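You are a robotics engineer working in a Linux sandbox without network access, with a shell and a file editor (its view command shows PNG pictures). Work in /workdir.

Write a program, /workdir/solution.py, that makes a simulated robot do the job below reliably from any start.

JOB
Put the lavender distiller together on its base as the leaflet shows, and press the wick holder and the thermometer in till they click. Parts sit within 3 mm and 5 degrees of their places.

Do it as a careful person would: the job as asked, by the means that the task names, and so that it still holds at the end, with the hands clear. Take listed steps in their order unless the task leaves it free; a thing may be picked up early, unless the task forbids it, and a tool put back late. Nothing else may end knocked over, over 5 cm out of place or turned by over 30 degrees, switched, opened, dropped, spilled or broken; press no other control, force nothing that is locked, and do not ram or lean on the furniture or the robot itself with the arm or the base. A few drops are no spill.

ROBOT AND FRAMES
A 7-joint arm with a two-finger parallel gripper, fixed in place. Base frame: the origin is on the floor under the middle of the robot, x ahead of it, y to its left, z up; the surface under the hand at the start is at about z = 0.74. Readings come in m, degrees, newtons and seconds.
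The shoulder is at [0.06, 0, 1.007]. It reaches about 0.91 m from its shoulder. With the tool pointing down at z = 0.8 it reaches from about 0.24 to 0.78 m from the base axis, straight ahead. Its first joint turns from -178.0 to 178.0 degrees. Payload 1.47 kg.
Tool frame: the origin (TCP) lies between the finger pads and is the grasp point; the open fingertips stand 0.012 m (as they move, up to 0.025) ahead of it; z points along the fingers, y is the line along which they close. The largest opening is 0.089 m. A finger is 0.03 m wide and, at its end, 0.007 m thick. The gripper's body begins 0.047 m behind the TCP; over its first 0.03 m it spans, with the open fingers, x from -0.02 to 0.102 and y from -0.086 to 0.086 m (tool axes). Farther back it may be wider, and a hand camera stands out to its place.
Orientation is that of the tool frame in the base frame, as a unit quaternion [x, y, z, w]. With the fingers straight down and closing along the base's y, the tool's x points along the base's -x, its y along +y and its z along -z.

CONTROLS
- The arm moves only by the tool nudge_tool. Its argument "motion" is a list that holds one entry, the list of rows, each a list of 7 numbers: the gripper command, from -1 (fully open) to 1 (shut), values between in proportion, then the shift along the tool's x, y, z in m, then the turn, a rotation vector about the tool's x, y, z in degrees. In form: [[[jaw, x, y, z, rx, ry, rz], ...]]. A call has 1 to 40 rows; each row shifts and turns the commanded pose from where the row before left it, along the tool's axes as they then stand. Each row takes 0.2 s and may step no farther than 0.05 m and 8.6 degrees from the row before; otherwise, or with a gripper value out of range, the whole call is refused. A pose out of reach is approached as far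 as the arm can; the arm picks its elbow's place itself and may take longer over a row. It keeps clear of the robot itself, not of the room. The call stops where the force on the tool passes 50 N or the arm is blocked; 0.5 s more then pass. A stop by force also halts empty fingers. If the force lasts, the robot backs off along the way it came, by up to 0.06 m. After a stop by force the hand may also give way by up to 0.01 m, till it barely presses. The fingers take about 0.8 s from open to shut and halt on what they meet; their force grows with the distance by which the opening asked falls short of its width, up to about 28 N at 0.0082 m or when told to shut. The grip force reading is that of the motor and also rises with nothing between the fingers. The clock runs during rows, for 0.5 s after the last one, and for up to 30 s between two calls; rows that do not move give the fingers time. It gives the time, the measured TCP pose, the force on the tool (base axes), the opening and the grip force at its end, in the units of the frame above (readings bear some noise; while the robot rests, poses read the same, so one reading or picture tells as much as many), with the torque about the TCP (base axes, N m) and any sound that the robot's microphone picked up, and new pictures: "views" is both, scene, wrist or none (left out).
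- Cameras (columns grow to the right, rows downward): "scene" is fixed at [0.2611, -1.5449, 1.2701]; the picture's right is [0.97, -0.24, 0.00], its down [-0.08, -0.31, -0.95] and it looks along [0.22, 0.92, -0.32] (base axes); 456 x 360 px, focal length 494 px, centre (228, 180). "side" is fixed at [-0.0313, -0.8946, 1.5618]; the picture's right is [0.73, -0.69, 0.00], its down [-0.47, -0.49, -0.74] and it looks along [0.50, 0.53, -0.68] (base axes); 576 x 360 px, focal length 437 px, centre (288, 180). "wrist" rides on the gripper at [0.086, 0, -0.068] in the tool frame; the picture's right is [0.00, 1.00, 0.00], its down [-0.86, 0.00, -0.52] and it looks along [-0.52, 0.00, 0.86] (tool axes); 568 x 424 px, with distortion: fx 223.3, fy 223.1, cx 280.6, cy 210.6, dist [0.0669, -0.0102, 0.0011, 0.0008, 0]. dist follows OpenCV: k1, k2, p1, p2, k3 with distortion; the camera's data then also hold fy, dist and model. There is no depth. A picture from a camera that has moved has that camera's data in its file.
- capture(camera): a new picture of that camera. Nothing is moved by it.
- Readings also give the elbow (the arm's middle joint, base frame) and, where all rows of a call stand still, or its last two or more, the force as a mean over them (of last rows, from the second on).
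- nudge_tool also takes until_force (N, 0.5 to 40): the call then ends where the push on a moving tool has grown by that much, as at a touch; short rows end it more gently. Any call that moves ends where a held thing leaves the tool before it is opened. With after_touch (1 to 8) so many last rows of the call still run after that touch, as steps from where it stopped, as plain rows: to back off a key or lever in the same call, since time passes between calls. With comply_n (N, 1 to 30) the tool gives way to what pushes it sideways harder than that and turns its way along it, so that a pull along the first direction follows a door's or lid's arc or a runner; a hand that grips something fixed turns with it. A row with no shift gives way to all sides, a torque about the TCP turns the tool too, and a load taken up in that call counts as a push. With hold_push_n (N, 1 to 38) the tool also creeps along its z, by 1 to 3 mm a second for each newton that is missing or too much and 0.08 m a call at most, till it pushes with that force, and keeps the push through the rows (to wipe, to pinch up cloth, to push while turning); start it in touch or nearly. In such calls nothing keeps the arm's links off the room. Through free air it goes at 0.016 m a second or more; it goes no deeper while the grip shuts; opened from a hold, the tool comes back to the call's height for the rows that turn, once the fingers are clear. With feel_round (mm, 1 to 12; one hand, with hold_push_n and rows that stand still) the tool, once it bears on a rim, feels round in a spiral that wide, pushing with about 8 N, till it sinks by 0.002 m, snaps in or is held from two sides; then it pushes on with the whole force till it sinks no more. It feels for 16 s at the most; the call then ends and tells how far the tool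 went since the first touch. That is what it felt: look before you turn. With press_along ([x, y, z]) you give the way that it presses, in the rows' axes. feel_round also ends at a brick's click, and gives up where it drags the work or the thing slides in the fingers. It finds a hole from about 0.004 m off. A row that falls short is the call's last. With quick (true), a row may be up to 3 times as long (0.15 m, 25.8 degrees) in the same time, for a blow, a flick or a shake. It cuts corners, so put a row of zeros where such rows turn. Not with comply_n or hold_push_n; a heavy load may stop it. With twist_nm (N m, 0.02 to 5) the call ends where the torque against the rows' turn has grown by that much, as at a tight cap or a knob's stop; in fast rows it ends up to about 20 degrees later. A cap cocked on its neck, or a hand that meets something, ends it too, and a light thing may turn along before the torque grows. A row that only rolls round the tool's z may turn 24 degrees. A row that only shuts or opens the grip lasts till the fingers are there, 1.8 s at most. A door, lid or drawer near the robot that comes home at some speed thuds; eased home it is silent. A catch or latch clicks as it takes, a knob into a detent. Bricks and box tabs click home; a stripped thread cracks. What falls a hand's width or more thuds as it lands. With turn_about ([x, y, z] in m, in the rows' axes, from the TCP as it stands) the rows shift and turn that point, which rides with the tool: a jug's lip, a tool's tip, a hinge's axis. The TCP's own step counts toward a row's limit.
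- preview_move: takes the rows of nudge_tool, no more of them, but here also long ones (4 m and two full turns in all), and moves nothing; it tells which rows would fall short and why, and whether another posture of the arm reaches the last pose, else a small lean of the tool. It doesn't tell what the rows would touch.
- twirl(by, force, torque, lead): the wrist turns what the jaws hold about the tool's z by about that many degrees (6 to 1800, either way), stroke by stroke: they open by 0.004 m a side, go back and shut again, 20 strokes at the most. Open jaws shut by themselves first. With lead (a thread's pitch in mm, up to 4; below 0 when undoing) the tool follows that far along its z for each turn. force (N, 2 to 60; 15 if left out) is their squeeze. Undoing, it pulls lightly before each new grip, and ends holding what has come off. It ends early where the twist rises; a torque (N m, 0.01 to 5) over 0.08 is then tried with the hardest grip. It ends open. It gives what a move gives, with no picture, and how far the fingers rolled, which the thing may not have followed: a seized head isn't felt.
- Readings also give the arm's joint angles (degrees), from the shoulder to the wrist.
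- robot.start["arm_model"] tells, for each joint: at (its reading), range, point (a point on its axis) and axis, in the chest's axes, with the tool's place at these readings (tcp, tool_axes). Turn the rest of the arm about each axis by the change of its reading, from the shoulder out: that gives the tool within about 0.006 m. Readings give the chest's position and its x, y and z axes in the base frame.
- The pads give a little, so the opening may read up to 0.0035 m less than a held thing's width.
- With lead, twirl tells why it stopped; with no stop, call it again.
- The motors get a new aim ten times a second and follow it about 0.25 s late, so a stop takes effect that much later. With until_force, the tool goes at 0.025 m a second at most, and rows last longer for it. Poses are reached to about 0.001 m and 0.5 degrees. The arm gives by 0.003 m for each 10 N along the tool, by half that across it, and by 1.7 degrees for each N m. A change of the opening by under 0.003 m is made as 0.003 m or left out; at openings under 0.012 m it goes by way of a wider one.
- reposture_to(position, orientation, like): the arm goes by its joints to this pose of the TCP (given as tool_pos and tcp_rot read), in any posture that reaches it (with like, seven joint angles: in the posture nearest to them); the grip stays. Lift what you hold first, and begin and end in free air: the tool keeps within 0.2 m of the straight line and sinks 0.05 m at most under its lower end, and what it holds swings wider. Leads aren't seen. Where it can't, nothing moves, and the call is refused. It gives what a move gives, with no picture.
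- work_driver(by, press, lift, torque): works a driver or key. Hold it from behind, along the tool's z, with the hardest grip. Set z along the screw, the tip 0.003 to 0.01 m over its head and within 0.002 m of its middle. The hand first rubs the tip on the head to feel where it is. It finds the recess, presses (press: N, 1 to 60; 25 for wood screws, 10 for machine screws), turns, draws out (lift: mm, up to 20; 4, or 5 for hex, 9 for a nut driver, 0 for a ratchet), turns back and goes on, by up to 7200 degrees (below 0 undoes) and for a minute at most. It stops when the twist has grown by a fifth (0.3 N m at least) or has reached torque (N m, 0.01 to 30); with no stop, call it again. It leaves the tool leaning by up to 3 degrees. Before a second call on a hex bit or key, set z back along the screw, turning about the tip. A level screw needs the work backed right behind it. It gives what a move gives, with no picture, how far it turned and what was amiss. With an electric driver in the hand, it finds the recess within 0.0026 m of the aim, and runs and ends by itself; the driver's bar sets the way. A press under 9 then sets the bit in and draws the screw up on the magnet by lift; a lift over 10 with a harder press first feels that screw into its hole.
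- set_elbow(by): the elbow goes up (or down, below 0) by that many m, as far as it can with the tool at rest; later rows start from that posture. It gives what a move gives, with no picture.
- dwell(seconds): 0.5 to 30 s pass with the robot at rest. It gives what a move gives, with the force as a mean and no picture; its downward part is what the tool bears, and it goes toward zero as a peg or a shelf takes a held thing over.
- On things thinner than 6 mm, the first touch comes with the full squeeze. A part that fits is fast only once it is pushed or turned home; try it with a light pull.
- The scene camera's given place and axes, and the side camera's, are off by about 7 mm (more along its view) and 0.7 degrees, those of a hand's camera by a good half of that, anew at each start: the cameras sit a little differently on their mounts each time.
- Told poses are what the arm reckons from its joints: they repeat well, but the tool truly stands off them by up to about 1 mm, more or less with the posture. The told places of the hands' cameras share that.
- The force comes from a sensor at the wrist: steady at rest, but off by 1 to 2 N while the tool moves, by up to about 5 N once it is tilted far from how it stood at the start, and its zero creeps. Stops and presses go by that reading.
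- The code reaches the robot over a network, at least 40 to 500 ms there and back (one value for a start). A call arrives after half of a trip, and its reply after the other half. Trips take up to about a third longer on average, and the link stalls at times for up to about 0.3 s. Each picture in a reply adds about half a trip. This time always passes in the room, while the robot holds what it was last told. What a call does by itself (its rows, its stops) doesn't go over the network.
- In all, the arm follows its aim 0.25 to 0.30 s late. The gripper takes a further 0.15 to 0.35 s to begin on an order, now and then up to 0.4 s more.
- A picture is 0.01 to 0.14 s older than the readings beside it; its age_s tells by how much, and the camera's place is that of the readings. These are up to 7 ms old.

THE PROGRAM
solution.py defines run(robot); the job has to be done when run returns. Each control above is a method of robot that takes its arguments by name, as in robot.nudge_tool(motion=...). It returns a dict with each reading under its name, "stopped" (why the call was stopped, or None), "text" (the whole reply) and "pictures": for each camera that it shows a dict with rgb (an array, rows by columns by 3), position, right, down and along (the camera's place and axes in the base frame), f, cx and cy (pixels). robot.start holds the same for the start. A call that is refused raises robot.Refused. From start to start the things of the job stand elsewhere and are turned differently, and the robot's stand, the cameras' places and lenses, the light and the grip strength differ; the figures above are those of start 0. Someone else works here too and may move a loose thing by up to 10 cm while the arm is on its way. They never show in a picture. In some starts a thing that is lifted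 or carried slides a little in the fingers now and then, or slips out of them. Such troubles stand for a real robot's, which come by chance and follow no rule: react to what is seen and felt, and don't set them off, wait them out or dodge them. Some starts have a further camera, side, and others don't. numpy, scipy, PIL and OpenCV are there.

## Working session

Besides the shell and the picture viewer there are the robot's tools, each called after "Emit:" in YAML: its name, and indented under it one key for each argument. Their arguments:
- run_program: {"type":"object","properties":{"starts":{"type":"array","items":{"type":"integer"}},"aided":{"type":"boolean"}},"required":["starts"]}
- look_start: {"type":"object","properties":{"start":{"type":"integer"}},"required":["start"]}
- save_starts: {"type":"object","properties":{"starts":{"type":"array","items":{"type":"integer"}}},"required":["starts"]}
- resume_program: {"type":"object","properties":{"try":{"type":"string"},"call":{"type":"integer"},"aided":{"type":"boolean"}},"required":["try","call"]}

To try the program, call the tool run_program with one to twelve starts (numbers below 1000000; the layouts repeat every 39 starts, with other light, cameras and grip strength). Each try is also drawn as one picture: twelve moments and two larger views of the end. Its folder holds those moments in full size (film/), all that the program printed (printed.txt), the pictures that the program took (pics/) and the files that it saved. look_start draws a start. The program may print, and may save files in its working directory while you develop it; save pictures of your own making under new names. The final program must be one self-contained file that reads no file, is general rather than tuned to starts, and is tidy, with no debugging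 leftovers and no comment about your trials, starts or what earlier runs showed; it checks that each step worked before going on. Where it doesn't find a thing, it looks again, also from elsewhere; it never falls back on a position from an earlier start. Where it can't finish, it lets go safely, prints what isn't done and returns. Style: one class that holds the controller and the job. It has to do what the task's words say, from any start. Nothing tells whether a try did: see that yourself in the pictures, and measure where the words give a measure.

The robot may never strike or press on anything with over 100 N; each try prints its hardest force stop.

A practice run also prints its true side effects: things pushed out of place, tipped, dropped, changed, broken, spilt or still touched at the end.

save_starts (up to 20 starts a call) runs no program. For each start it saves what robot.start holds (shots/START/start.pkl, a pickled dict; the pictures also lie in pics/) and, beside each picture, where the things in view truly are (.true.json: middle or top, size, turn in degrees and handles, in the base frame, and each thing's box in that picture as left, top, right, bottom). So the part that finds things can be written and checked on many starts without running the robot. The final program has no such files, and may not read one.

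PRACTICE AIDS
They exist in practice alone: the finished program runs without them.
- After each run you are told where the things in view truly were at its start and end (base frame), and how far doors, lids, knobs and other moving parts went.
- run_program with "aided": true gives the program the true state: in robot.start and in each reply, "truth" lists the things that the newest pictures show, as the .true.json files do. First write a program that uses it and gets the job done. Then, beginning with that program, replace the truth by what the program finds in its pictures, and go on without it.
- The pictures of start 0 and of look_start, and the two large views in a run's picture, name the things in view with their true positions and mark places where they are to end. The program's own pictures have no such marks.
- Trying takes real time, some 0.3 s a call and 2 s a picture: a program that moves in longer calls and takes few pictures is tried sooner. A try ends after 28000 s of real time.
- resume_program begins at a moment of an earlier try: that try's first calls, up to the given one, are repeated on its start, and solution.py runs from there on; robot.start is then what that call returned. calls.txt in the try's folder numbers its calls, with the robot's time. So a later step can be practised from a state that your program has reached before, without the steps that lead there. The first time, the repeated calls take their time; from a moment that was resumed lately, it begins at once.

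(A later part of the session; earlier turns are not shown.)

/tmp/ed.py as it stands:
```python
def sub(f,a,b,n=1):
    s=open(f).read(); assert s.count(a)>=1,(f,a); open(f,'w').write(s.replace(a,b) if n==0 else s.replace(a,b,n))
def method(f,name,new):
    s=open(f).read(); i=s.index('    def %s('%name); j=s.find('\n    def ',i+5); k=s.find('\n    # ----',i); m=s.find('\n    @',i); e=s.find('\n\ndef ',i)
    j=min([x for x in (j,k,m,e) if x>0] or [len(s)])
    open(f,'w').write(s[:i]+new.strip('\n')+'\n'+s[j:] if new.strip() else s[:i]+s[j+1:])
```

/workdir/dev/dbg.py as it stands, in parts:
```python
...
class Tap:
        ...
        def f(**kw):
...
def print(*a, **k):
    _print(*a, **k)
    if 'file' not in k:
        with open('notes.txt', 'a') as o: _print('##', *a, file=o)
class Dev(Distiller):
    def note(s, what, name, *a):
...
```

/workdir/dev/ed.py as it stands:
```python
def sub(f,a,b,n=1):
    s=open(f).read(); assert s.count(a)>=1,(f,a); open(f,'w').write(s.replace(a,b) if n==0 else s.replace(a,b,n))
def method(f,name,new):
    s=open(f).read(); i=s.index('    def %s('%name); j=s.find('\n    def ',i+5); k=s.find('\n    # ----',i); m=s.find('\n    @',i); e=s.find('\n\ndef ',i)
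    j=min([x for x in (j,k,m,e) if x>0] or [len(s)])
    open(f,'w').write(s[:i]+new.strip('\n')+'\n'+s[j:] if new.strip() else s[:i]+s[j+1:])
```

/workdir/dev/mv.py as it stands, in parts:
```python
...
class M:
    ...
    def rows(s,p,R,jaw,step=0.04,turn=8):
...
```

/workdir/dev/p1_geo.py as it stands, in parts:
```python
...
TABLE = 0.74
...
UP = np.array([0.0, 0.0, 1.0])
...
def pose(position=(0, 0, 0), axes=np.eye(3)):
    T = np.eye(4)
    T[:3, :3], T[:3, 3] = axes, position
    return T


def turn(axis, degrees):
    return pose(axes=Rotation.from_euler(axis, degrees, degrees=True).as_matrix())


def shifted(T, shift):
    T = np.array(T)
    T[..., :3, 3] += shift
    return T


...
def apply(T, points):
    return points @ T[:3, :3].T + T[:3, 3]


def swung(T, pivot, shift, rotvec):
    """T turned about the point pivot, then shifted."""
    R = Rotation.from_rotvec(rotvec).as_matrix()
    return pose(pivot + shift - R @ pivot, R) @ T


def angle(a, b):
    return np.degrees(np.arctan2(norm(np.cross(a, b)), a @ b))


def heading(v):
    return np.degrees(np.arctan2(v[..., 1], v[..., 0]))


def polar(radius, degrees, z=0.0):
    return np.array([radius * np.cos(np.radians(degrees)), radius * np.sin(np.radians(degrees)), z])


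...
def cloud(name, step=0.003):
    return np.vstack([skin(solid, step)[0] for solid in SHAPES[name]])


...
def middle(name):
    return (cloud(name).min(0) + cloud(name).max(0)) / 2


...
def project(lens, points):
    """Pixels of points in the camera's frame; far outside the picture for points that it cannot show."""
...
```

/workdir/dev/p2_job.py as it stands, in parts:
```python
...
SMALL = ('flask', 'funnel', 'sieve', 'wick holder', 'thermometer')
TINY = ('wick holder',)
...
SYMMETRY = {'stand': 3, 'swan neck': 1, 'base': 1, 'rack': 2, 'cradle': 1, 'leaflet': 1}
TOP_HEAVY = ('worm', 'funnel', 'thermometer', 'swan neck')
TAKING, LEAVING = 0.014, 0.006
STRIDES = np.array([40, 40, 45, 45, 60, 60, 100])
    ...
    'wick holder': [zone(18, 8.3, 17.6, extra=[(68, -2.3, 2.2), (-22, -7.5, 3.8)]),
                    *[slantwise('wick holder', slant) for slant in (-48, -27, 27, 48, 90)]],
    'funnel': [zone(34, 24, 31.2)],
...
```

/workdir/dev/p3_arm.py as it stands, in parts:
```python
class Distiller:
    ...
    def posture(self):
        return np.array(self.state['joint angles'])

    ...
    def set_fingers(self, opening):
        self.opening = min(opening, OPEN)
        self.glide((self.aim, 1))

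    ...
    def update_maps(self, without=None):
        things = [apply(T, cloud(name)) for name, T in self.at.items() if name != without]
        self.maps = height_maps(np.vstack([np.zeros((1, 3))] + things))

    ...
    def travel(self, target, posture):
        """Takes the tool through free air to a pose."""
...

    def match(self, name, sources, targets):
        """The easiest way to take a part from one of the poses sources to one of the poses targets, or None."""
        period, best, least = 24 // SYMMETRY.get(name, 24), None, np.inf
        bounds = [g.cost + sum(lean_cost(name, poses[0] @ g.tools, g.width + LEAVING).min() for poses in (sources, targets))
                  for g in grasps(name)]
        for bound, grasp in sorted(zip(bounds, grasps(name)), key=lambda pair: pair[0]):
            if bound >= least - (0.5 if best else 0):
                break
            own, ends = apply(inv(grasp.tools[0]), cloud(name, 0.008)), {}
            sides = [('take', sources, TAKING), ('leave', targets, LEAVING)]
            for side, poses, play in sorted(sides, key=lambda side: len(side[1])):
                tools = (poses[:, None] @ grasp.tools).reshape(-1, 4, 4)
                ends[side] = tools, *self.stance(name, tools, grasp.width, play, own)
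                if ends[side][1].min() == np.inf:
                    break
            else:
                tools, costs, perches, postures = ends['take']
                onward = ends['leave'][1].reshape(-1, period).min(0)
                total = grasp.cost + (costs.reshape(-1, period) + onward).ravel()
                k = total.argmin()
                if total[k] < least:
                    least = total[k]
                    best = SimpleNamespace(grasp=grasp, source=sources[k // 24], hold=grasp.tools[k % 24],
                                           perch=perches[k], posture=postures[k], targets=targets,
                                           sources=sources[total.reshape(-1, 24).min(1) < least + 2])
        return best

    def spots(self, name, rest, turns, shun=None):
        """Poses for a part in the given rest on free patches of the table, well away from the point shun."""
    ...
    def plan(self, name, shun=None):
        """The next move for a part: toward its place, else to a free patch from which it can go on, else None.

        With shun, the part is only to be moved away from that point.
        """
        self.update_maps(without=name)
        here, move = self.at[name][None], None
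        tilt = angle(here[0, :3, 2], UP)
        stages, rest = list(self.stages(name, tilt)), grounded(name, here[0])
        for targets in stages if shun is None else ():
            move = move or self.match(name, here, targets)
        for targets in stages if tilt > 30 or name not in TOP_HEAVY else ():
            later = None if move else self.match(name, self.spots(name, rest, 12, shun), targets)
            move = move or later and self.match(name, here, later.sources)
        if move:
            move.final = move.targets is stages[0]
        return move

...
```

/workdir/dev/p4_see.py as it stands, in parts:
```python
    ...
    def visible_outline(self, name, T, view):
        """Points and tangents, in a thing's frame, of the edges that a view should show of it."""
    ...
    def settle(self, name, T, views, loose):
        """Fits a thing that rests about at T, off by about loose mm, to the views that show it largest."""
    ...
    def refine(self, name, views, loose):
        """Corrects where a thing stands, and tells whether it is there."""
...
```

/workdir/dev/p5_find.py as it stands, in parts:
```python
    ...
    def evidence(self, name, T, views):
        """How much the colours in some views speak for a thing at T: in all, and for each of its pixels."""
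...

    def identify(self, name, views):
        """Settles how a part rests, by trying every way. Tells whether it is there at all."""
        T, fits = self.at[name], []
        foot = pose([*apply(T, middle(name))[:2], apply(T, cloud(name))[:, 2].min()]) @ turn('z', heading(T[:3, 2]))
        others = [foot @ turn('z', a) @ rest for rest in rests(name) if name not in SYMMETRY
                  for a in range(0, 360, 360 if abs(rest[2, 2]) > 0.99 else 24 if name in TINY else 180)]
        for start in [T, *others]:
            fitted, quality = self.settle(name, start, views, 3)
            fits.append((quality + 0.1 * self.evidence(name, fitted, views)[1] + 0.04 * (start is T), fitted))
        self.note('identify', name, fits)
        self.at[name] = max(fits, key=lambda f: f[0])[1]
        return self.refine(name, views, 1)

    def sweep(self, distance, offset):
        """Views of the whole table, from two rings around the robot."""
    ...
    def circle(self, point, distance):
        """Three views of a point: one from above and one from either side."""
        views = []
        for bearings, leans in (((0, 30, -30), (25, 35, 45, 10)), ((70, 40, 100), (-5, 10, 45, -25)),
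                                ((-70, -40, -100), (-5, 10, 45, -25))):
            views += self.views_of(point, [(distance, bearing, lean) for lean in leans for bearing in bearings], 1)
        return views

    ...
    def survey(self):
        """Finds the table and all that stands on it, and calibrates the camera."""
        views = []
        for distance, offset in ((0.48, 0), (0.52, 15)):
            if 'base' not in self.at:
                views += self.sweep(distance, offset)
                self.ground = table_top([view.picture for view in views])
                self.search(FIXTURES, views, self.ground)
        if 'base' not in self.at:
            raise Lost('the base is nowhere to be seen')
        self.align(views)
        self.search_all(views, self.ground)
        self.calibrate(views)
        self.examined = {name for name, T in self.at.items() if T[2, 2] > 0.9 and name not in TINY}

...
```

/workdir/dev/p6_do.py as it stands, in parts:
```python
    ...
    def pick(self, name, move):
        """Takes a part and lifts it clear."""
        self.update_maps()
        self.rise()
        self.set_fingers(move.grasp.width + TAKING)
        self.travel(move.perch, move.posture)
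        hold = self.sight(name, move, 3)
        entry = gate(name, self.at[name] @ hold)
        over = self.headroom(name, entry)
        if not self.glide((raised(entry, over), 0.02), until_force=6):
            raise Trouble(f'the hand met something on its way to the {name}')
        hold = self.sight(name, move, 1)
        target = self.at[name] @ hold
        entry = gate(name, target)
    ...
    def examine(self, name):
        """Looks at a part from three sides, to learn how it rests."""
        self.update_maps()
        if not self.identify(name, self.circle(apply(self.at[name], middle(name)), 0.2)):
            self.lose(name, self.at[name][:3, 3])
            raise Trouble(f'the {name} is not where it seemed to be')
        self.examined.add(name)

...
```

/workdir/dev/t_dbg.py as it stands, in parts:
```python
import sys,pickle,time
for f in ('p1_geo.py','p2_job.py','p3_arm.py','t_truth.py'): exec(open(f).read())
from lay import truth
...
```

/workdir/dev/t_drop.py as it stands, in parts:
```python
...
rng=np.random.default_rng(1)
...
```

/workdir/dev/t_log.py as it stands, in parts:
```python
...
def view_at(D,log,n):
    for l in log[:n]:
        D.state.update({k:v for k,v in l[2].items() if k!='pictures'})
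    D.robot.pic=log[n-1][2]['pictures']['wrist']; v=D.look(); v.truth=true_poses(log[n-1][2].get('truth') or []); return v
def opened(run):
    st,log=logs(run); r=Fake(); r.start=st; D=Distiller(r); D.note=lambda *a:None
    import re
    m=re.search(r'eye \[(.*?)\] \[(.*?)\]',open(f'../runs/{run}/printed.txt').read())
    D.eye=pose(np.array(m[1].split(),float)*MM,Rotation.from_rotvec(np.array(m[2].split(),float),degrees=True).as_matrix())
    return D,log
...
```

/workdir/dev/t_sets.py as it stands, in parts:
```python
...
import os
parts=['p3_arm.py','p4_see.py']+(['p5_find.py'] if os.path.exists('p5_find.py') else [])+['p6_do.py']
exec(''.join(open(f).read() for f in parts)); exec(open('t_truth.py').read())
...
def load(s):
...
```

```bash
cd /workdir/dev; export OMP_NUM_THREADS=1; cat > /tmp/e.py <<'EOF'
exec(open('ed.py').read())
sub('p2_job.py',"for slant in (-48, -27, 27, 48, 90)]]","for slant in (-68, -48, -27, 27, 48, 68, 90)]]")
sub('p2_job.py',"TAKING, LEAVING = 0.014, 0.006","TAKING, SNUG, LEAVING = 0.014, 0.007, 0.006")
sub('p3_arm.py',"def match(self, name, sources, targets):","def match(self, name, sources, targets, taking=TAKING):")
sub('p3_arm.py',"sides = [('take', sources, TAKING),","sides = [('take', sources, taking),")
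sub('p3_arm.py',"perch=perches[k], posture=postures[k], targets=targets,","perch=perches[k], posture=postures[k], targets=targets, opening=grasp.width + taking,")
sub('p3_arm.py',"""        for targets in stages if shun is None else ():
            move = move or self.match(name, here, targets)
""","""        for targets, play in product(stages if shun is None else (), (TAKING, SNUG)):
            move = move or self.match(name, here, targets, play)
""")
sub('p3_arm.py',"move = move or later and self.match(name, here, later.sources)","""for play in (TAKING, SNUG) if later else ():
                move = move or self.match(name, here, later.sources, play)""")
sub('p6_do.py',"""        self.set_fingers(move.grasp.width + TAKING)
        self.travel(move.perch""","""        self.set_fingers(move.opening)
        self.travel(move.perch""")
sub('p6_do.py',"""            self.set_fingers(move.grasp.width + TAKING)
            self.examined""","""            self.set_fingers(move.opening)
            self.examined""")
method('p5_find.py','identify','''    def identify(self, name, views):
        """Settles how a part rests, by trying every way. Tells whether it is there at all."""
        T, bulk, fits = self.at[name], cloud(name).mean(0), []
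        foot = pose([*apply(T, bulk)[:2], apply(T, cloud(name))[:, 2].min()]) @ turn('z', heading(T[:3, 2]))
        others = [foot @ turn('z', a) @ shifted(rest, apply(rest, bulk) * [-1, -1, 0])
                  for rest in rests(name) if name not in SYMMETRY
                  for a in range(0, 360, 360 if abs(rest[2, 2]) > 0.99 else 24 if name in SMALL else 180)]
        for start in [T, *others]:
            fitted, quality = self.settle(name, start, views, 4)
            fits.append((quality + 0.1 * self.evidence(name, fitted, views)[1] + 0.04 * (start is T), fitted))
        self.note('identify', name, fits)
        self.at[name] = max(fits, key=lambda f: f[0])[1]
        return self.refine(name, views, 1.5)
''')
sub('p5_find.py',"if T[2, 2] > 0.9 and name not in TINY}","if T[2, 2] > 0.9 and name not in (*TINY, 'funnel')}")
EOF
python3 /tmp/e.py; sed -i "1,2c import sys,pickle,time\nexec(''.join(open(f).read() for f in ('p1_geo.py','p2_job.py','p3_arm.py','p4_see.py','p5_find.py','p6_do.py','t_truth.py')))" t_dbg.py; head -4 t_dbg.py
cat > t_q.py <<'EOF'
exec(open('t_log.py').read().split("if __name__")[0])
run='015_start38'; name='funnel'
D,log=opened(run); notes,eye,ground=pickle.load(open(f'../runs/{run}/notes.pkl','rb')); D.eye=eye
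caps=[k+1 for k,l in enumerate(log) if l[0]=='capture']
views=[view_at(D,log,n) for n in caps if 190<n<=198]
D.at=dict([x for x in notes if x[0]<=198][-1][4]); D.note=lambda w,n,*a: print(w,[(round(f[0],2),int(heading(f[1][:3,2])),int(angle(f[1][:3,2],UP))) for f in sorted(a[0],key=lambda f:-f[0])[:6]] if w=='identify' else a[2:])
D.identify(name,views); print(apply(D.at[name],middle(name))*1e3)
run='015_start24'; name='wick holder'
D,log=opened(run); notes,eye,ground=pickle.load(open(f'../runs/{run}/notes.pkl','rb')); D.eye=eye; D.ground=ground
caps=[k+1 for k,l in enumerate(log) if l[0]=='capture']
views=[view_at(D,log,n) for n in caps if 96<n<=104]
D.at=dict(notes[-1][4]); D.identify(name,views); T=D.at[name]
D.done={'burner':0,'flask':0}; rng=np.random.default_rng(0)
for k in range(12):
    D.at[name]=swung(T,apply(T,middle(name)),rng.normal(0,.002,3)*[1,1,0]*(k>0),UP*rng.normal(0,.3)*(k>0))
    t=time.time();m=D.plan(name); print(m and (m.final,round(m.grasp.width*1e3,1),round(m.opening*1e3),int(angle(m.perch[:3,2],-UP))), '%.1f'%(time.time()-t))
EOF
python3 t_q.py; (timeout 2500 python3 t_drop.py 5 > /tmp/drop.txt 2>&1 &)
```

```text
import sys,pickle,time
exec(''.join(open(f).read() for f in ('p1_geo.py','p2_job.py','p3_arm.py','p4_see.py','p5_find.py','p6_do.py','t_truth.py')))
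from lay import truth
WORM={1:(43,),22:(5,),35:(10,)}
identify [(np.float64(0.56), -141, 71), (np.float64(0.53), -161, 62), (np.float64(0.51), -145, 63), (np.float64(0.5), -115, 64), (np.float64(0.5), 48, 50), (np.float64(0.49), -103, 62)]
refine (np.float64(0.3782383028505046), np.float64(1.450971666573411))
[354.3 336.9 750.8]
(False, np.float64(24.1), 38, 11) 1.3
(False, np.float64(22.0), 36, 11) 1.0
(False, np.float64(24.1), 38, 10) 1.1
(False, np.float64(24.1), 38, 1) 1.3
(False, np.float64(22.0), 36, 11) 1.1
(False, np.float64(24.1), 38, 11) 1.1
(False, np.float64(23.0), 37, 3) 1.2
(False, np.float64(24.1), 38, 10) 1.1
(False, np.float64(22.0), 36, 1) 1.1
(False, np.float64(20.2), 34, 1) 1.1
(False, np.float64(22.0), 36, 11) 1.1
(False, np.float64(22.0), 36, 11) 1.1
```

```bash
cd /workdir/dev; export OMP_NUM_THREADS=1; cat > t_q.py <<'EOF'
exec(open('t_log.py').read().split("if __name__")[0])
run='015_start38'; name='funnel'
D,log=opened(run); notes,eye,ground=pickle.load(open(f'../runs/{run}/notes.pkl','rb')); D.eye=eye; D.ground=ground
caps=[k+1 for k,l in enumerate(log) if l[0]=='capture']
views=[view_at(D,log,n) for n in caps if 190<n<=198]
D.at=dict([x for x in notes if x[0]<=198][-1][4]); W=D.at[name]
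T=pose((.342,.326,TABLE))@turn('z',45)@rests(name)[1]
T=shifted(T,([.342,.326,0]-apply(T,middle(name)))*[1,1,0])
F,q=D.settle(name,T,views,4); print(heading(F[:3,2]),angle(F[:3,2],UP),q,D.evidence(name,F,views),apply(F,middle(name))*1e3,apply(F,cloud(name).mean(0))*1e3,apply(W,cloud(name).mean(0))*1e3,D.evidence(name,W,views), cloud(name).mean(0)*1e3)
ims=[]
for v in views:
  col=[]
  for P in (W,F):
    p,_=D.visible_outline(name,P,v); px=project(D.lens,apply(inv(v.told@D.eye)@P,p))
    c=project(D.lens,apply(inv(v.told@D.eye)@F,middle(name))).astype(int); R=40; x0,y0=np.clip(c-R,0,D.lens.size-2*R)
    im=cv2.resize(v.picture['rgb'][y0:y0+2*R,x0:x0+2*R,::-1],(300,300),interpolation=cv2.INTER_CUBIC)
    for u in (px-[x0,y0]+.5)*150/R: cv2.circle(im,tuple(u.astype(int)),1,(0,0,255),-1)
    col.append(im)
  ims.append(np.vstack(col))
cv2.imwrite('/tmp/o.png',np.hstack(ims))
EOF
python3 t_q.py
```

```text
44.66406584410806 63.45307419921056 0.6891510566994026 (np.float32(5217.3247), np.float64(2.0769604725442874)) [341.2 325.5 750.9] [344.9 329.2 753.5] [349.8 332.7 752.5] (np.float32(3478.4102), np.float64(1.5542493995755138)) [-0.  -0.  21.4]
```

View /tmp/o.png

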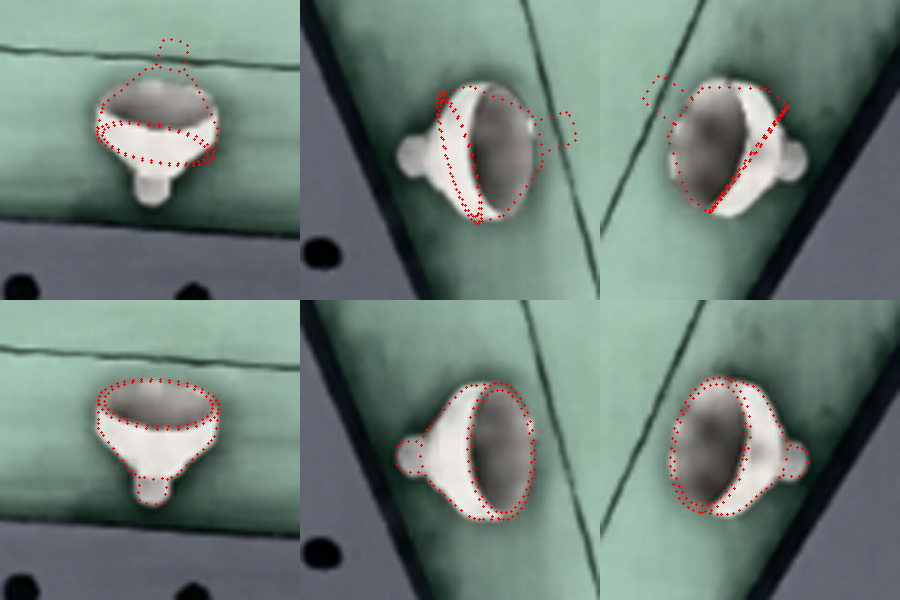

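```bash
cd /workdir/dev; export OMP_NUM_THREADS=1; cat > /tmp/e.py <<'EOF'
exec(open('ed.py').read())
method('p5_find.py','identify','''    def centred(self, name, T, views):
        """Slides a pose over the table to where the colours speak most for it."""
        for stride in (0.006, 0.003):
            T = max([T, *[shifted(T, polar(stride, a)) for a in range(0, 360, 60)]],
                    key=lambda moved: self.evidence(name, moved, views)[0])
        return T

    def identify(self, name, views):
        """Settles how a part rests, by trying every way. Tells whether it is there at all."""
        T, bulk, fits = self.at[name], cloud(name).mean(0), []
        foot = pose([*apply(T, bulk)[:2], apply(T, cloud(name))[:, 2].min()]) @ turn('z', heading(T[:3, 2]))
        others = [foot @ turn('z', a) @ shifted(rest, apply(rest, bulk) * [-1, -1, 0])
                  for rest in rests(name) if name not in SYMMETRY
                  for a in range(0, 360, 360 if abs(rest[2, 2]) > 0.99 else 24 if name in SMALL else 180)]
        for start in [T, *[self.centred(name, other, views) for other in others]]:
            fitted, quality = self.settle(name, start, views, 3)
            fits.append((quality + 0.1 * self.evidence(name, fitted, views)[1] + 0.04 * (start is T), fitted))
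        self.note('identify', name, fits)
        self.at[name] = max(fits, key=lambda f: f[0])[1]
        return self.refine(name, views, 1.5)
''')
EOF
python3 /tmp/e.py
cat > t_id.py <<'EOF'
exec(open('t_log.py').read().split("if __name__")[0])
import re
for run in sys.argv[1:]:
    D,log=opened(run); notes,eye,ground=pickle.load(open(f'../runs/{run}/notes.pkl','rb')); D.eye=eye; D.ground=ground
    caps=[k+1 for k,l in enumerate(log) if l[0]=='capture']
    for line in open(f'../runs/{run}/notes.txt'):
        m=re.match(r'(\d+) identify (\D+) \d',line)
        if not m: continue
        n,name=int(m[1]),m[2]
        views=[view_at(D,log,c) for c in [c for c in caps if c<=n][-3:]]
        nxt=[x for x in notes if x[0]>=n and name in x[4]]
        if not nxt: continue
        D.at=dict(nxt[0][4]); T0=D.at[name]; rng=np.random.default_rng(0)
        for k in range(3):
            if k:
                rest=rests(name)[rng.integers(len(rests(name)))]; b=cloud(name).mean(0)
                D.at[name]=pose([*(apply(T0,b)[:2]+rng.normal(0,.004,2)),apply(T0,cloud(name))[:,2].min()])@turn('z',rng.uniform(0,360) if name in SMALL else heading(T0[:3,2])+180)@shifted(rest,apply(rest,b)*[-1,-1,0])
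            def note(w,_,*a):
                if w=='identify':
                    f=sorted(a[0],key=lambda f:-f[0]); o=[g for g in f if angle(g[1][:3,2],f[0][1][:3,2])>20][:1]
                    print(run,n,name,k,[(round(float(g[0]),2),int(heading(g[1][:3,2])),int(angle(g[1][:3,2],UP))) for g in f[:1]+o],end=' ')
            D.note=note; t=time.process_time(); ok=D.identify(name,views); print(ok,(apply(D.at[name],middle(name))*1e3).round(),'%.1fs'%(time.process_time()-t))
EOF
python3 t_id.py 015_start38 015_start22 015_start12; cat /tmp/drop.txt
```

```text
015_start38 85 wick holder 0 [(0.86, 85, 89), (0.67, -100, 64)] True [ 31. 507. 748.] 2.0s
015_start38 85 wick holder 1 [(0.82, 85, 89), (0.63, -92, 64)] True [ 31. 507. 748.] 2.1s
015_start38 85 wick holder 2 [(0.82, 85, 89), (0.68, -96, 64)] True [ 31. 507. 748.] 2.1s
015_start38 109 wick holder 0 [(0.79, 144, 90), (0.58, -42, 65)] True [ 87. 521. 748.] 2.0s
015_start38 109 wick holder 1 [(0.75, 144, 90), (0.6, -39, 65)] True [ 87. 521. 748.] 2.0s
015_start38 109 wick holder 2 [(0.75, 144, 90), (0.61, -30, 64)] True [ 87. 521. 748.] 2.0s
015_start38 134 wick holder 0 [(0.71, 174, 89), (0.61, -10, 64)] True [ 30. 559. 748.] 2.0s
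015_start38 134 wick holder 1 [(0.65, 174, 88), (0.61, -10, 64)] True [ 29. 559. 748.] 2.0s
015_start38 134 wick holder 2 [(0.65, 173, 88), (0.61, -3, 64)] True [ 29. 559. 748.] 2.1s
015_start38 165 wick holder 0 [(0.95, 17, 0), (0.73, 88, 179)] True [417. 320. 751.] 2.5s
015_start38 165 wick holder 1 [(0.9, 18, 0), (0.72, -1, 179)] True [417. 320. 751.] 2.6s
015_start38 165 wick holder 2 [(0.9, 12, 0), (0.73, 76, 179)] True [417. 320. 751.] 2.5s
015_start38 198 funnel 0 [(0.89, 44, 63), (0.56, -141, 71)] True [341. 325. 749.] 1.1s
015_start38 198 funnel 1 [(0.88, 45, 63), (0.56, 72, 58)] True [341. 325. 749.] 1.1s
015_start38 198 funnel 2 [(0.89, 45, 63), (0.55, -146, 65)] True [341. 325. 749.] 1.1s
015_start22 87 burner 0 [(1.11, -89, 0), (0.63, -93, 134)] True [ 323. -275.  754.] 0.4s
015_start22 87 burner 1 [(1.08, -85, 0), (0.63, -102, 179)] True [ 323. -275.  753.] 0.3s
015_start22 87 burner 2 [(1.08, -83, 0), (0.63, -174, 179)] True [ 323. -275.  753.] 0.3s
015_start22 137 wick holder 0 [(0.82, 1, 88), (0.68, 177, 64)] True [331. 260. 748.] 2.0s
015_start22 137 wick holder 1 [(0.79, 1, 88), (0.68, 178, 64)] True [331. 260. 748.] 2.0s
015_start22 137 wick holder 2 [(0.78, 1, 89), (0.68, 177, 64)] True [331. 260. 748.] 2.0s
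015_start22 162 wick holder 0 [(0.58, -95, 89), (0.58, 88, 64)] True [462.  -2. 748.] 2.0s
015_start22 162 wick holder 1 [(0.54, 149, 137), (0.54, 96, 64)] True [460.  -0. 750.] 2.0s
015_start22 162 wick holder 2 [(0.58, -92, 89), (0.53, -90, 64)] True [462.  -2. 748.] 2.0s
015_start22 186 wick holder 0 [(0.71, -71, 89), (0.59, 114, 65)] True [371. 252. 748.] 2.0s
015_start22 186 wick holder 1 [(0.64, -70, 89), (0.58, 104, 65)] True [371. 252. 747.] 2.0s
015_start22 186 wick holder 2 [(0.68, -70, 89), (0.6, 105, 89)] True [371. 252. 748.] 2.1s
015_start22 218 wick holder 0 [(0.82, 87, 0), (0.64, 61, 179)] True [364. 470. 750.] 2.2s
015_start22 218 wick holder 1 [(0.78, 109, 0), (0.65, 12, 179)] True [364. 471. 750.] 2.1s
015_start22 218 wick holder 2 [(0.79, 70, 0), (0.64, 52, 179)] True [364. 470. 750.] 2.2s
015_start22 368 worm 0 [(1.01, 97, 90), (0.74, -82, 89)] True [377. 357. 764.] 2.8s
015_start22 368 worm 1 [(0.98, 97, 90), (0.75, -82, 89)] True [377. 357. 764.] 2.7s
015_start22 368 worm 2 [(0.97, 97, 90), (0.73, -82, 89)] True [377. 357. 764.] 2.8s
015_start12 80 wick holder 0 [(0.84, -157, 89), (0.62, -131, 137)] True [251. 462. 748.] 2.1s
015_start12 80 wick holder 1 [(0.79, -158, 89), (0.63, 24, 64)] True [251. 462. 748.] 2.1s
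015_start12 80 wick holder 2 [(0.79, -158, 89), (0.65, 24, 89)] True [251. 462. 748.] 2.1s
015_start12 109 wick holder 0 [(0.95, -13, 0), (0.74, -78, 179)] True [203. 437. 751.] 2.1s
015_start12 109 wick holder 1 [(0.9, -57, 0), (0.74, -63, 179)] True [203. 437. 751.] 2.2s
015_start12 109 wick holder 2 [(0.91, 3, 0), (0.73, -18, 179)] True [203. 437. 751.] 2.2s
015_start12 131 wick holder 0 [(0.73, -70, 89), (0.59, 117, 64)] True [236. 351. 748.] 2.2s
015_start12 131 wick holder 1 [(0.68, -69, 89), (0.54, -7, 179)] True [236. 351. 748.] 2.2s
015_start12 131 wick holder 2 [(0.68, -70, 89), (0.58, 115, 64)] True [236. 351. 748.] 2.1s
015_start12 157 wick holder 0 [(0.75, -40, 89), (0.61, 144, 64)] True [164. 488. 748.] 2.1s
015_start12 157 wick holder 1 [(0.7, -40, 89), (0.61, 145, 63)] True [164. 488. 748.] 2.0s
015_start12 157 wick holder 2 [(0.71, -40, 89), (0.61, 141, 64)] True [164. 488. 748.] 2.0s
015_start12 188 wick holder 0 [(0.97, 66, 0), (0.79, 10, 179)] True [267. 410. 751.] 2.0s
015_start12 188 wick holder 1 [(0.94, 61, 0), (0.79, -22, 179)] True [267. 410. 751.] 2.0s
015_start12 188 wick holder 2 [(0.93, 56, 0), (0.79, 3, 179)] True [267. 410. 751.] 2.0s
burner tilt 89 max 4s X X oX X X
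burner tilt 134 max 0s X X X X X
burner tilt 180 max 1s X X X X oX
flask tilt 89 max 10s F o89>F X oF X
flask tilt 109 max 3s o109>F X X o109>F oo109>F
flask tilt 180 max 1s X X X X X
wick holder tilt 63 max 2s 0>F 0>F 62>F 0>F 0>F
wick holder tilt 89 max 2s 89>0>F 89>0>F 0>F 89>0>F 89>0>F
wick holder tilt 138 max 8s 89>89>0>F o89>0>F 138>62>F 62>F X
wick holder tilt 180 max 6s X X X oX X
funnel tilt 62 max 4s X F F F X
```

```bash
cd /workdir; for r in 015_start22 015_start38 015_start12; do grep -v refine runs/$r/notes.txt | grep -E 'wick|##' | cut -c1-190; echo; done
```

```text
## burner: the burner slipped out of the fingers
137 identify wick holder 0.77 tilt 88 off 1; 0.59 tilt 65 off 24; 0.58 tilt 89 off 178;
137 plan wick holder False cost 2.1 lean 1 [ 44. -14.   0. 143.  -2.  49.  44.]
144 width wick holder 18.1 of 18.0
146 load wick holder moved [-0.2 -0.  -0.1] q 0.50 alt [-0.3 -0.1  0.6] [-0.   3.2  0.1] q 0.60  vs truth [-1.8  0.7  2.1] tilt 89.0/90.0
149 load wick holder moved [-0.2  0.1 -0.1] q 0.46 alt [ 0.   0.2 -1.4] [ 0.  -2.2  0. ] q 0.50  vs truth [-0.8  0.4  2. ] tilt 88.3/89.0
151 sink wick holder [ 0.2 -0.8 -0.7] [0.3, -0.3, 0.4] [0.03, 0.04, -0.01]
162 identify wick holder 0.58 tilt 88 off 96; 0.55 tilt 90 off 23; 0.54 tilt 138 off 54;
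162 plan wick holder False cost 2.1 lean 1 [  0.  -9.   0. 138.  -2.  50.  84.]
169 width wick holder 19.6 of 18.0
171 load wick holder moved [-0.2 -0.1 -0.3] q 0.26 alt [ 0.  -0.1 -1.3] [-0.   0.8 -0. ] q 0.31  vs truth [-0.5  0.8  0.2] tilt 87.9/91.0
173 load wick holder moved [-0.2 -0.1 -0.3] q 0.29 alt [ 0.  -0.1 -1. ] [-0.   0.9 -0. ] q 0.27  vs truth [-0.8  0.8 -0.5] tilt 88.3/91.0
175 sink wick holder [ 0.2 -0.7  0. ] [0.3, -0.2, 0.2] [-0.01, 0.03, 0.0]
186 identify wick holder 0.66 tilt 89 off 88; 0.58 tilt 64 off 86; 0.58 tilt 88 off 82;
186 plan wick holder False cost 2.7 lean 65 [   6.    5.    0.  140.   65.   77. -145.]
197 width wick holder 17.8 of 18.0
199 load wick holder moved [-0.2  0.   0.1] q 0.49 alt [-0.9  0.   0.7] [ 0.1  0.9 -0.1] q 0.51  vs truth [-0.7 -1.5  1.1] tilt 90.1/90.0
204 load wick holder moved [ 0.2 -0.1  0.2] q 0.48 alt [ 0.3 -0.1  0.7] [ 0.  -0.2  0. ] q 0.56  vs truth [-0.5 -0.5  1.7] tilt 0.1/1.0
206 sink wick holder [ 0.4  0.1 -2.1] [0.5, -0.3, 0.6] [0.02, 0.05, 0.0]
218 identify wick holder 0.81 tilt 0 off 0; 0.65 tilt 179 off 179; 0.51 tilt 138 off 138;
218 plan wick holder True cost 1.6 lean 0 [ 57.  20.   0. 101.  -0.  59.  -3.]
225 width wick holder 18.1 of 18.0
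227 load wick holder moved [-0.1 -0.1 -0. ] q 0.49 alt [-0.1 -0.1  0.7] [-0. -0.  0.] q 0.44  vs truth [-0.   0.4  1.1] tilt 0.1/0.0
230 load wick holder moved [-0.  -0.1 -0. ] q 0.45 alt [-0.1 -0.  -1.7] [-0.1 -0.3  0. ] q 0.57  vs truth [0.4 1.2 1. ] tilt 0.2/0.0
232 sink wick holder [ 0.3 -0.1  1.5] [0.3, 0.2, 0.5] [-0.06, 0.03, -0.01]
233 press wick holder 10 [-0.1 -0.3  0. ]  z 0.8111 [0.1, 0.1, 1.8] true z [[0.778, 0.801], [0.75, 0.802]]
244 placed wick holder free [-1.   0.5  0.8] tilt 1.5 q 0.65 true [-74.   -0.3  37.9] tilt 0.0 seen [-74.6  -0.5  37. ]
## The distiller is assembled.
## calls 545 pics 153 real 1029 cpu 85 sim 993.5 eye [2.8 0.7 7.7] [-0.3 -0.1 -0.1]

85 identify wick holder 0.85 tilt 89 off 0; 0.65 tilt 65 off 154; 0.65 tilt 64 off 154;
85 plan wick holder False cost 2.1 lean 0 [ 93.  11.   0. 115.  -0.  54.   7.]
92 width wick holder 18.0 of 18.0
94 load wick holder moved [-0.   0.   0.2] q 0.60 alt [-0.3 -0.   1.3] [-0.   2.9  0.1] q 0.65  vs truth [-1.4 -0.3  1.2] tilt 88.7/90.0
96 load wick holder moved [-0.  -0.1  0.3] q 0.62 alt [-0.4 -0.1  1.8] [-0.  3.  0.] q 0.67  vs truth [-1.4  0.1  1.4] tilt 89.5/91.0
98 sink wick holder [ 0.   0.4 -1.1] [-0.1, 0.0, 0.7] [-0.01, -0.02, 0.01]
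109 identify wick holder 0.80 tilt 89 off 89; 0.62 tilt 64 off 94; 0.56 tilt 64 off 85;
109 plan wick holder False cost 2.1 lean 0 [ 87.  14.   0. 111.  -0.  55. -57.]
117 width wick holder 17.7 of 18.0
119 load wick holder moved [-0.2 -0.1 -0.2] q 0.52 alt [-0.3 -0.1  0.5] [-0.   2.2 -0. ] q 0.60  vs truth [-0.7 -0.   0.3] tilt 90.2/90.0
121 load wick holder moved [-0.  -0.1  0.2] q 0.49 alt [-0.3 -0.1  1.8] [-0.   3.3 -0. ] q 0.58  vs truth [-0.5 -0.2  0.5] tilt 89.9/90.0
123 sink wick holder [-0.1  0.5 -1.1] [-0.1, 0.1, 0.5] [-0.03, 0.0, 0.01]
134 identify wick holder 0.71 tilt 90 off 89; 0.61 tilt 64 off 84; 0.59 tilt 64 off 93;
134 plan wick holder False cost 2.7 lean 65 [116.  48.   0.  75. -53. 100. 133.]
143 width wick holder 17.7 of 18.0
145 load wick holder moved [-0.3  0.1  0.1] q 0.52 alt [-1.4  0.1  0.8] [ 0.  -0.1 -0.1] q 0.56  vs truth [-1.3  0.4  0.9] tilt 89.9/90.0
151 load wick holder moved [0.1 0.2 0.2] q 0.46 alt [0.2 0.2 0.7] [-0.  -0.2 -0.1] q 0.46  vs truth [-1.   0.4  0.6] tilt 0.3/1.0
153 sink wick holder [ 0.4 -0.3 -0.4] [0.0, -0.9, 0.6] [0.13, -0.01, -0.05]
165 identify wick holder 0.95 tilt 0 off 0; 0.74 tilt 179 off 179; 0.59 tilt 140 off 140;
165 plan wick holder True cost 1.6 lean 0 [ 42.   6.   0. 121.   0.  53.  -3.]
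172 width wick holder 18.0 of 18.0
174 load wick holder moved [0.2 0.1 0.4] q 0.47 alt [-0.1  0.1  1.6] [-0.  -0.1 -0. ] q 0.56  vs truth [-1.9  0.4  0.7] tilt 0.2/0.0
176 load wick holder moved [-0.   0.1  0.1] q 0.47 alt [-0.1  0.1  0.8] [ 0.  -0.1  0. ] q 0.50  vs truth [-1.3 -0.4  0.5] tilt 0.2/0.0
178 sink wick holder [0.1 0.  0.3] [0.0, -0.2, 0.5] [0.03, -0.01, 0.01]
179 press wick holder 10 [0.2 0.1 0. ]  z 0.8122 [-0.3, -0.4, 1.1] true z [[0.778, 0.801], [0.75, 0.802]]
190 placed wick holder free [-0.5 -0.2 -0.7] tilt 0.6 q 0.75 true [-75.7   0.7  36.8] tilt 0.0 seen [-75.3   0.3  37. ]
## funnel: the funnel did not stay in its place
## the funnel cannot be taken where it is
## Not done: funnel, pot, stand, sieve, bucket, column, worm, basket, lid, helmet, swan neck, thermometer
## calls 229 pics 71 real 487 cpu 59 sim 478.5 eye [-3.9  3.3 -0.8] [-0.2 -0.2  0.2]

80 identify wick holder 0.79 tilt 89 off 0; 0.63 tilt 64 off 152; 0.63 tilt 64 off 154;
80 plan wick holder False cost 2.7 lean 65 [ 89.   5.   0. 140. -94.  57. 142.]
89 width wick holder 18.0 of 18.0
91 load wick holder moved [-0.3  0.   0.1] q 0.62 alt [-1.7  0.   1.1] [-0.   0.7  0. ] q 0.66  vs truth [-1.2  0.8 -0.2] tilt 90.0/90.0
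95 load wick holder moved [ 0.2 -0.   0.4] q 0.52 alt [0.3 0.  1. ] [-0.  -0.1 -0. ] q 0.60  vs truth [-1.3  0.1  1.2] tilt 0.1/0.0
97 sink wick holder [ 0.2 -0.1 -0.3] [0.3, 0.1, 0.3] [-0.01, 0.04, -0.01]
109 identify wick holder 0.95 tilt 0 off 0; 0.75 tilt 179 off 179; 0.60 tilt 63 off 63;
109 plan wick holder True cost 1.6 lean 0 [ 72.   2.   0. 125.   0.  53.  -3.]
114 gone wick holder -2.7294065560867535
## wick holder: the wick holder moved
123 found wick holder 668 e 1.1 q 0.52 vs truth [-0.2  0.1  1.4] ang 86
131 identify wick holder 0.68 tilt 89 off 88; 0.54 tilt 64 off 86; 0.52 tilt 0 off 90;
131 plan wick holder False cost 2.1 lean 0 [ 63. -10.   0. 139.  -0.  51. -47.]
140 width wick holder 17.5 of 18.0
142 load wick holder moved [-0.  -0.1  0.3] q 0.68 alt [-0.2 -0.1  1.1] [-0.   0.1 -0.1] q 0.71  vs truth [-0.4 -0.8  1. ] tilt 89.7/90.0
144 load wick holder moved [-0.1 -0.1  0.1] q 0.73 alt [-0.3 -0.1  0.4] [-0.   0.4 -0.1] q 0.73  vs truth [ 0.  -1.4  1. ] tilt 89.6/90.0
146 sink wick holder [ 0.  -0.5 -1.1] [0.3, 0.0, 0.6] [0.0, 0.04, -0.01]
157 identify wick holder 0.74 tilt 89 off 89; 0.60 tilt 63 off 85; 0.59 tilt 63 off 92;
157 plan wick holder False cost 2.7 lean 65 [  53.   14.    0.  129.   76.   69. -139.]
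167 width wick holder 18.0 of 18.0
169 load wick holder moved [-0.3  0.   0.1] q 0.57 alt [-1.2  0.   0.8] [-0.   0.5  0. ] q 0.59  vs truth [-0.8 -0.5  1.6] tilt 89.3/90.0
174 load wick holder moved [ 0.1 -0.   0.2] q 0.55 alt [ 0.2 -0.1  0.7] [ 0.  -0.1  0.1] q 0.58  vs truth [-0.3 -0.9  1.3] tilt 0.1/3.0
176 sink wick holder [-0.2  0.4 -0.7] [0.2, -0.1, 0.7] [0.02, 0.05, -0.03]
188 identify wick holder 0.97 tilt 0 off 0; 0.79 tilt 179 off 179; 0.65 tilt 61 off 61;
188 plan wick holder True cost 1.6 lean 0 [ 63.   2.   0. 125.  -0.  53.   3.]
195 width wick holder 18.0 of 18.0
197 load wick holder moved [ 0.  -0.1  0.2] q 0.62 alt [ 0.  -0.1  0.1] [-0. -0. -0.] q 0.60  vs truth [-1.1 -0.4  0.5] tilt 0.1/0.0
199 load wick holder moved [-0.2  0.1 -0.3] q 0.51 alt [ 0.1  0.1 -1.5] [0.  0.2 0. ] q 0.53  vs truth [-0.8 -1.5  0.5] tilt 0.3/0.0
201 sink wick holder [-0.6  0.3  1.4] [0.1, 0.0, 0.9] [-0.02, 0.02, 0.0]
202 press wick holder 10 [0.1 0.3 0. ]  z 0.8117 [0.4, -0.1, 1.3] true z [[0.778, 0.802], [0.75, 0.802]]
213 placed wick holder free [-1.  -0.2 -0. ] tilt 1.1 q 0.70 true [-74.1  -0.5  37.5] tilt 0.0 seen [-74.7   0.   37. ]
## The distiller is assembled.
## calls 451 pics 139 real 851 cpu 80 sim 833.6 eye [ 0.3  2.7 -2.3] [-0.  -0.  -0.1]
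```

```bash
cd /workdir/dev; export OMP_NUM_THREADS=1; grep capture ../runs/015_start22/trace.txt | cut -d' ' -f1 | awk '$1>140 && $1<190' | tr '\n' ' '; echo; grep capture ../runs/015_start38/trace.txt | cut -d' ' -f1 | awk '$1>90 && $1<140' | tr '\n' ' '; cat > t_q.py <<'EOF'
exec(open('t_log.py').read().split("if __name__")[0])
name='wick holder'; rows=[]
for run,lo,hi in (('015_start22',148,166),('015_start38',95,115)):
    D,log=opened(run); notes,eye,ground=pickle.load(open(f'../runs/{run}/notes.pkl','rb')); D.eye=eye; D.ground=ground
    caps=[k+1 for k,l in enumerate(log) if l[0]=='capture' and lo<k+1<=hi][:6]; ims=[]
    for x in notes:
        if lo-10<x[0]<hi and x[1]=='plan': T=x[4][name]; print(x[0],heading(T[:3,2]),apply(T,middle(name))*1e3)
    for n in caps:
        v=view_at(D,log,n); c=project(D.lens,apply(inv(v.told@D.eye)@T,middle(name))).astype(int); R=36; x0,y0=np.clip(c-R,0,D.lens.size-2*R)
        im=cv2.resize(v.picture['rgb'][y0:y0+2*R,x0:x0+2*R,::-1],(250,250),interpolation=cv2.INTER_CUBIC); im2=im.copy(); D.at={}
        p,_=D.visible_outline(name,T,v); px=project(D.lens,apply(inv(v.told@D.eye)@T,p))
        for u in (px-[x0,y0]+.5)*125/R: cv2.circle(im2,tuple(u.astype(int)),1,(0,0,255),-1)
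        cv2.putText(im,f'{n}',(4,14),0,.5,(0,0,255)); ims.append(np.vstack([im,im2]))
        print(n,[(t['centre'],t['yaw'],t['tilt']) for t in log[n-1][2]['truth'] if t['name']==name])
    ims+=[ims[0]*0]*(6-len(ims)); rows.append(np.hstack(ims))
cv2.imwrite('/tmp/o.png',np.vstack(rows))
EOF
python3 t_q.py; cat /tmp/drop.txt
```

```text
142 146 149 154 157 159 162 165 167 171 173 178 181 183 186 
94 96 101 104 106 109 113 115 119 121 126 129 131 134 139 162 -82.29816694248159 [458.7  -2.4 748.6]
149 [([0.46, -0.001, 0.881], 136.0, 89)]
154 [([0.463, -0.002, 0.749], 1.0, 90)]
157 [([0.463, -0.002, 0.749], 1.0, 90)]
159 [([0.463, -0.002, 0.749], 1.0, 90)]
162 [([0.463, -0.002, 0.749], 1.0, 90)]
165 [([0.463, -0.002, 0.749], 1.0, 90)]
109 144.55422254583175 [ 87.2 521.4 748.5]
96 [([0.086, 0.52, 0.88], -160.0, 91)]
101 [([0.087, 0.522, 0.749], 54.0, 90)]
104 [([0.087, 0.522, 0.749], 54.0, 90)]
106 [([0.087, 0.522, 0.749], 54.0, 90)]
109 [([0.087, 0.522, 0.749], 54.0, 90)]
113 [([0.087, 0.522, 0.749], 54.0, 90)]
burner tilt 89 max 4s X X oX X X
burner tilt 134 max 0s X X X X X
burner tilt 180 max 1s X X X X oX
flask tilt 89 max 10s F o89>F X oF X
flask tilt 109 max 3s o109>F X X o109>F oo109>F
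flask tilt 180 max 1s X X X X X
wick holder tilt 63 max 2s 0>F 0>F 62>F 0>F 0>F
wick holder tilt 89 max 2s 89>0>F 89>0>F 0>F 89>0>F 89>0>F
wick holder tilt 138 max 8s 89>89>0>F o89>0>F 138>62>F 62>F X
wick holder tilt 180 max 6s X X X oX X
funnel tilt 62 max 4s X F F F X
funnel tilt 180 max 1s X X oX X X
pot tilt 40 max 1s F F F F F
pot tilt 58 max 2s 58>F X F oF F
pot tilt 101 max 9s X F 40>F X X
```

View /tmp/o.png

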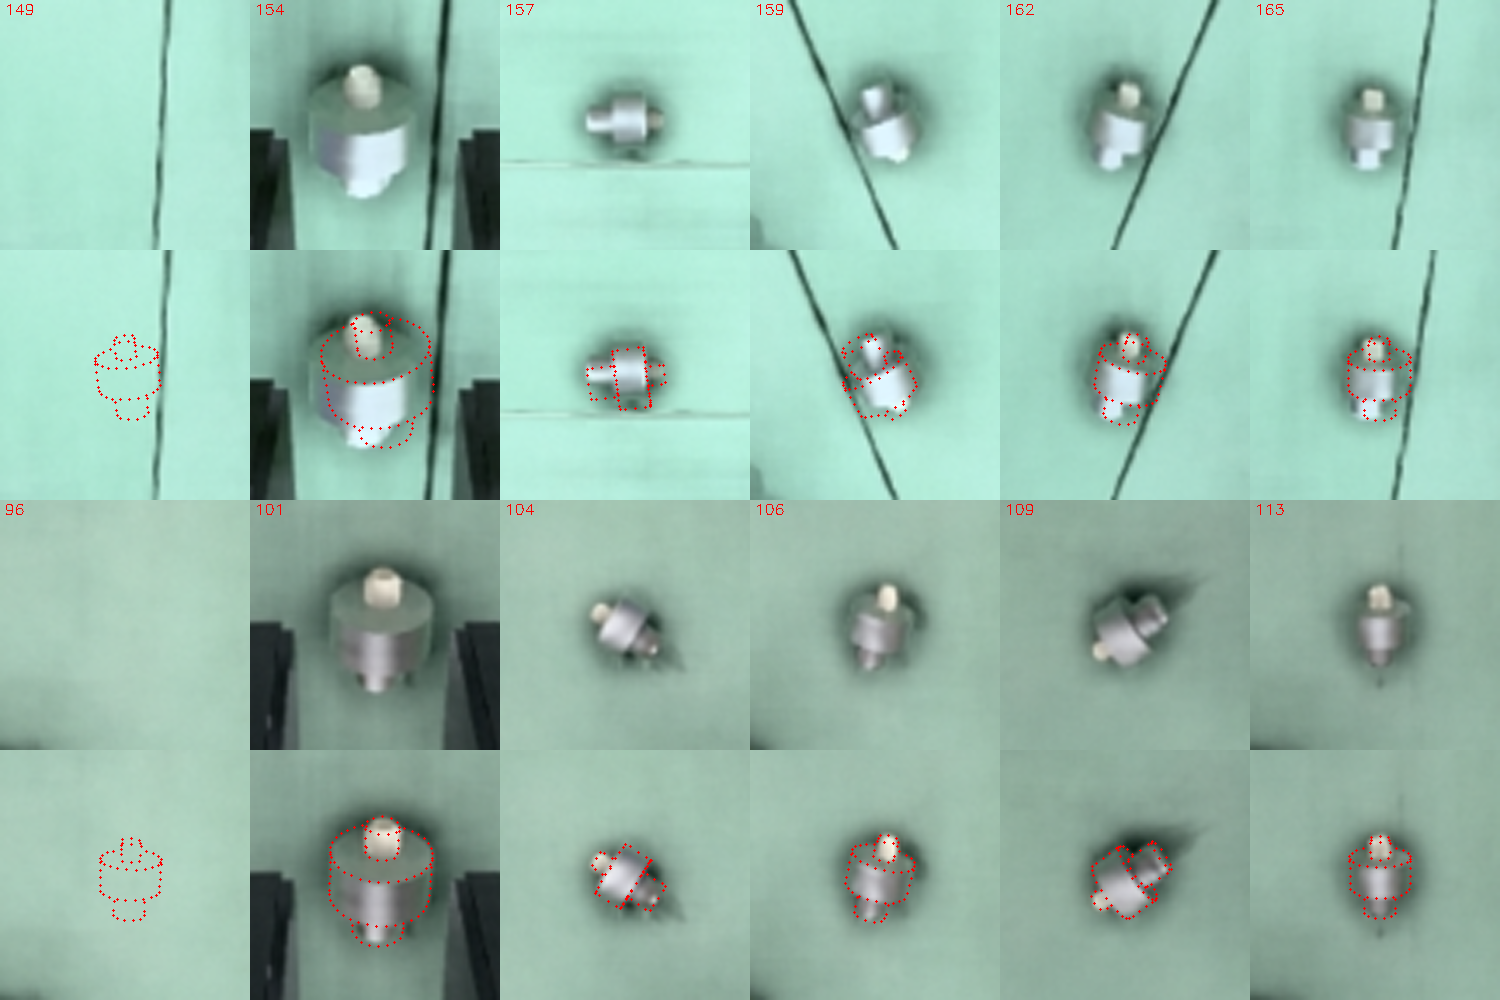

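```bash
cd /workdir/dev; export OMP_NUM_THREADS=1; cat > t_q.py <<'EOF'
exec(open('t_log.py').read().split("if __name__")[0])
name='wick holder'
for run,n0,n1 in (('015_start22',137,162),('015_start38',85,109)):
    D,log=opened(run); notes,eye,ground=pickle.load(open(f'../runs/{run}/notes.pkl','rb')); D.eye=eye; D.ground=ground
    print(D.limits.T)
    D.at=dict([x for x in notes if x[0]==n1][-1][4]); T=D.at[name]; D.update_maps(without=name); c=apply(T,middle(name))
    up=D.spots(name,rests(name)[0],1); print(len(up))
    for a in range(-30,31,5):
        S=swung(T,c,0,UP*np.radians(a)); m=D.match(name,S[None],up); print(a,int(heading(S[:3,2])),m and (m.posture.round(),int(angle(m.perch[:3,2],-UP))))
EOF
python3 t_q.py
```

```text
[[-175. -116. -175.   -3. -175.  -95. -175.]
 [ 175.  118.  175.  181.  175.  178.  175.]]
21
-30 -112 None
-25 -107 None
-20 -102 (array([ -33.,   10.,    0.,  133.,   59.,   81., -145.]), 64)
-15 -97 (array([ -32.,   13.,    0.,  129.,   55.,   84., -145.]), 64)
-10 -92 (array([ -31.,   15.,    0.,  125.,   52.,   87., -146.]), 64)
-5 -87 (array([ -30.,   18.,    0.,  120.,   49.,   90., -146.]), 64)
0 -82 None
5 -77 None
10 -72 None
15 -67 None
20 -62 None
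25 -57 None
30 -52 None
[[-175. -116. -175.   -3. -175.  -95. -175.]
 [ 175.  118.  175.  181.  175.  178.  175.]]
15
-30 114 None
-25 119 None
-20 124 None
-15 129 None
-10 134 None
-5 139 None
0 144 None
5 149 (array([108.,  57.,   0.,  57., -43., 117., 137.]), 66)
10 154 (array([109.,  52.,   0.,  66., -45., 112., 137.]), 66)
15 159 (array([110.,  48.,   0.,  74., -47., 107., 137.]), 66)
20 164 (array([111.,  44.,   0.,  81., -49., 102., 137.]), 66)
25 169 (array([111.,  40.,   0.,  87., -52.,  98., 137.]), 66)
30 174 (array([112.,  37.,   0.,  93., -54.,  93., 137.]), 66)
```

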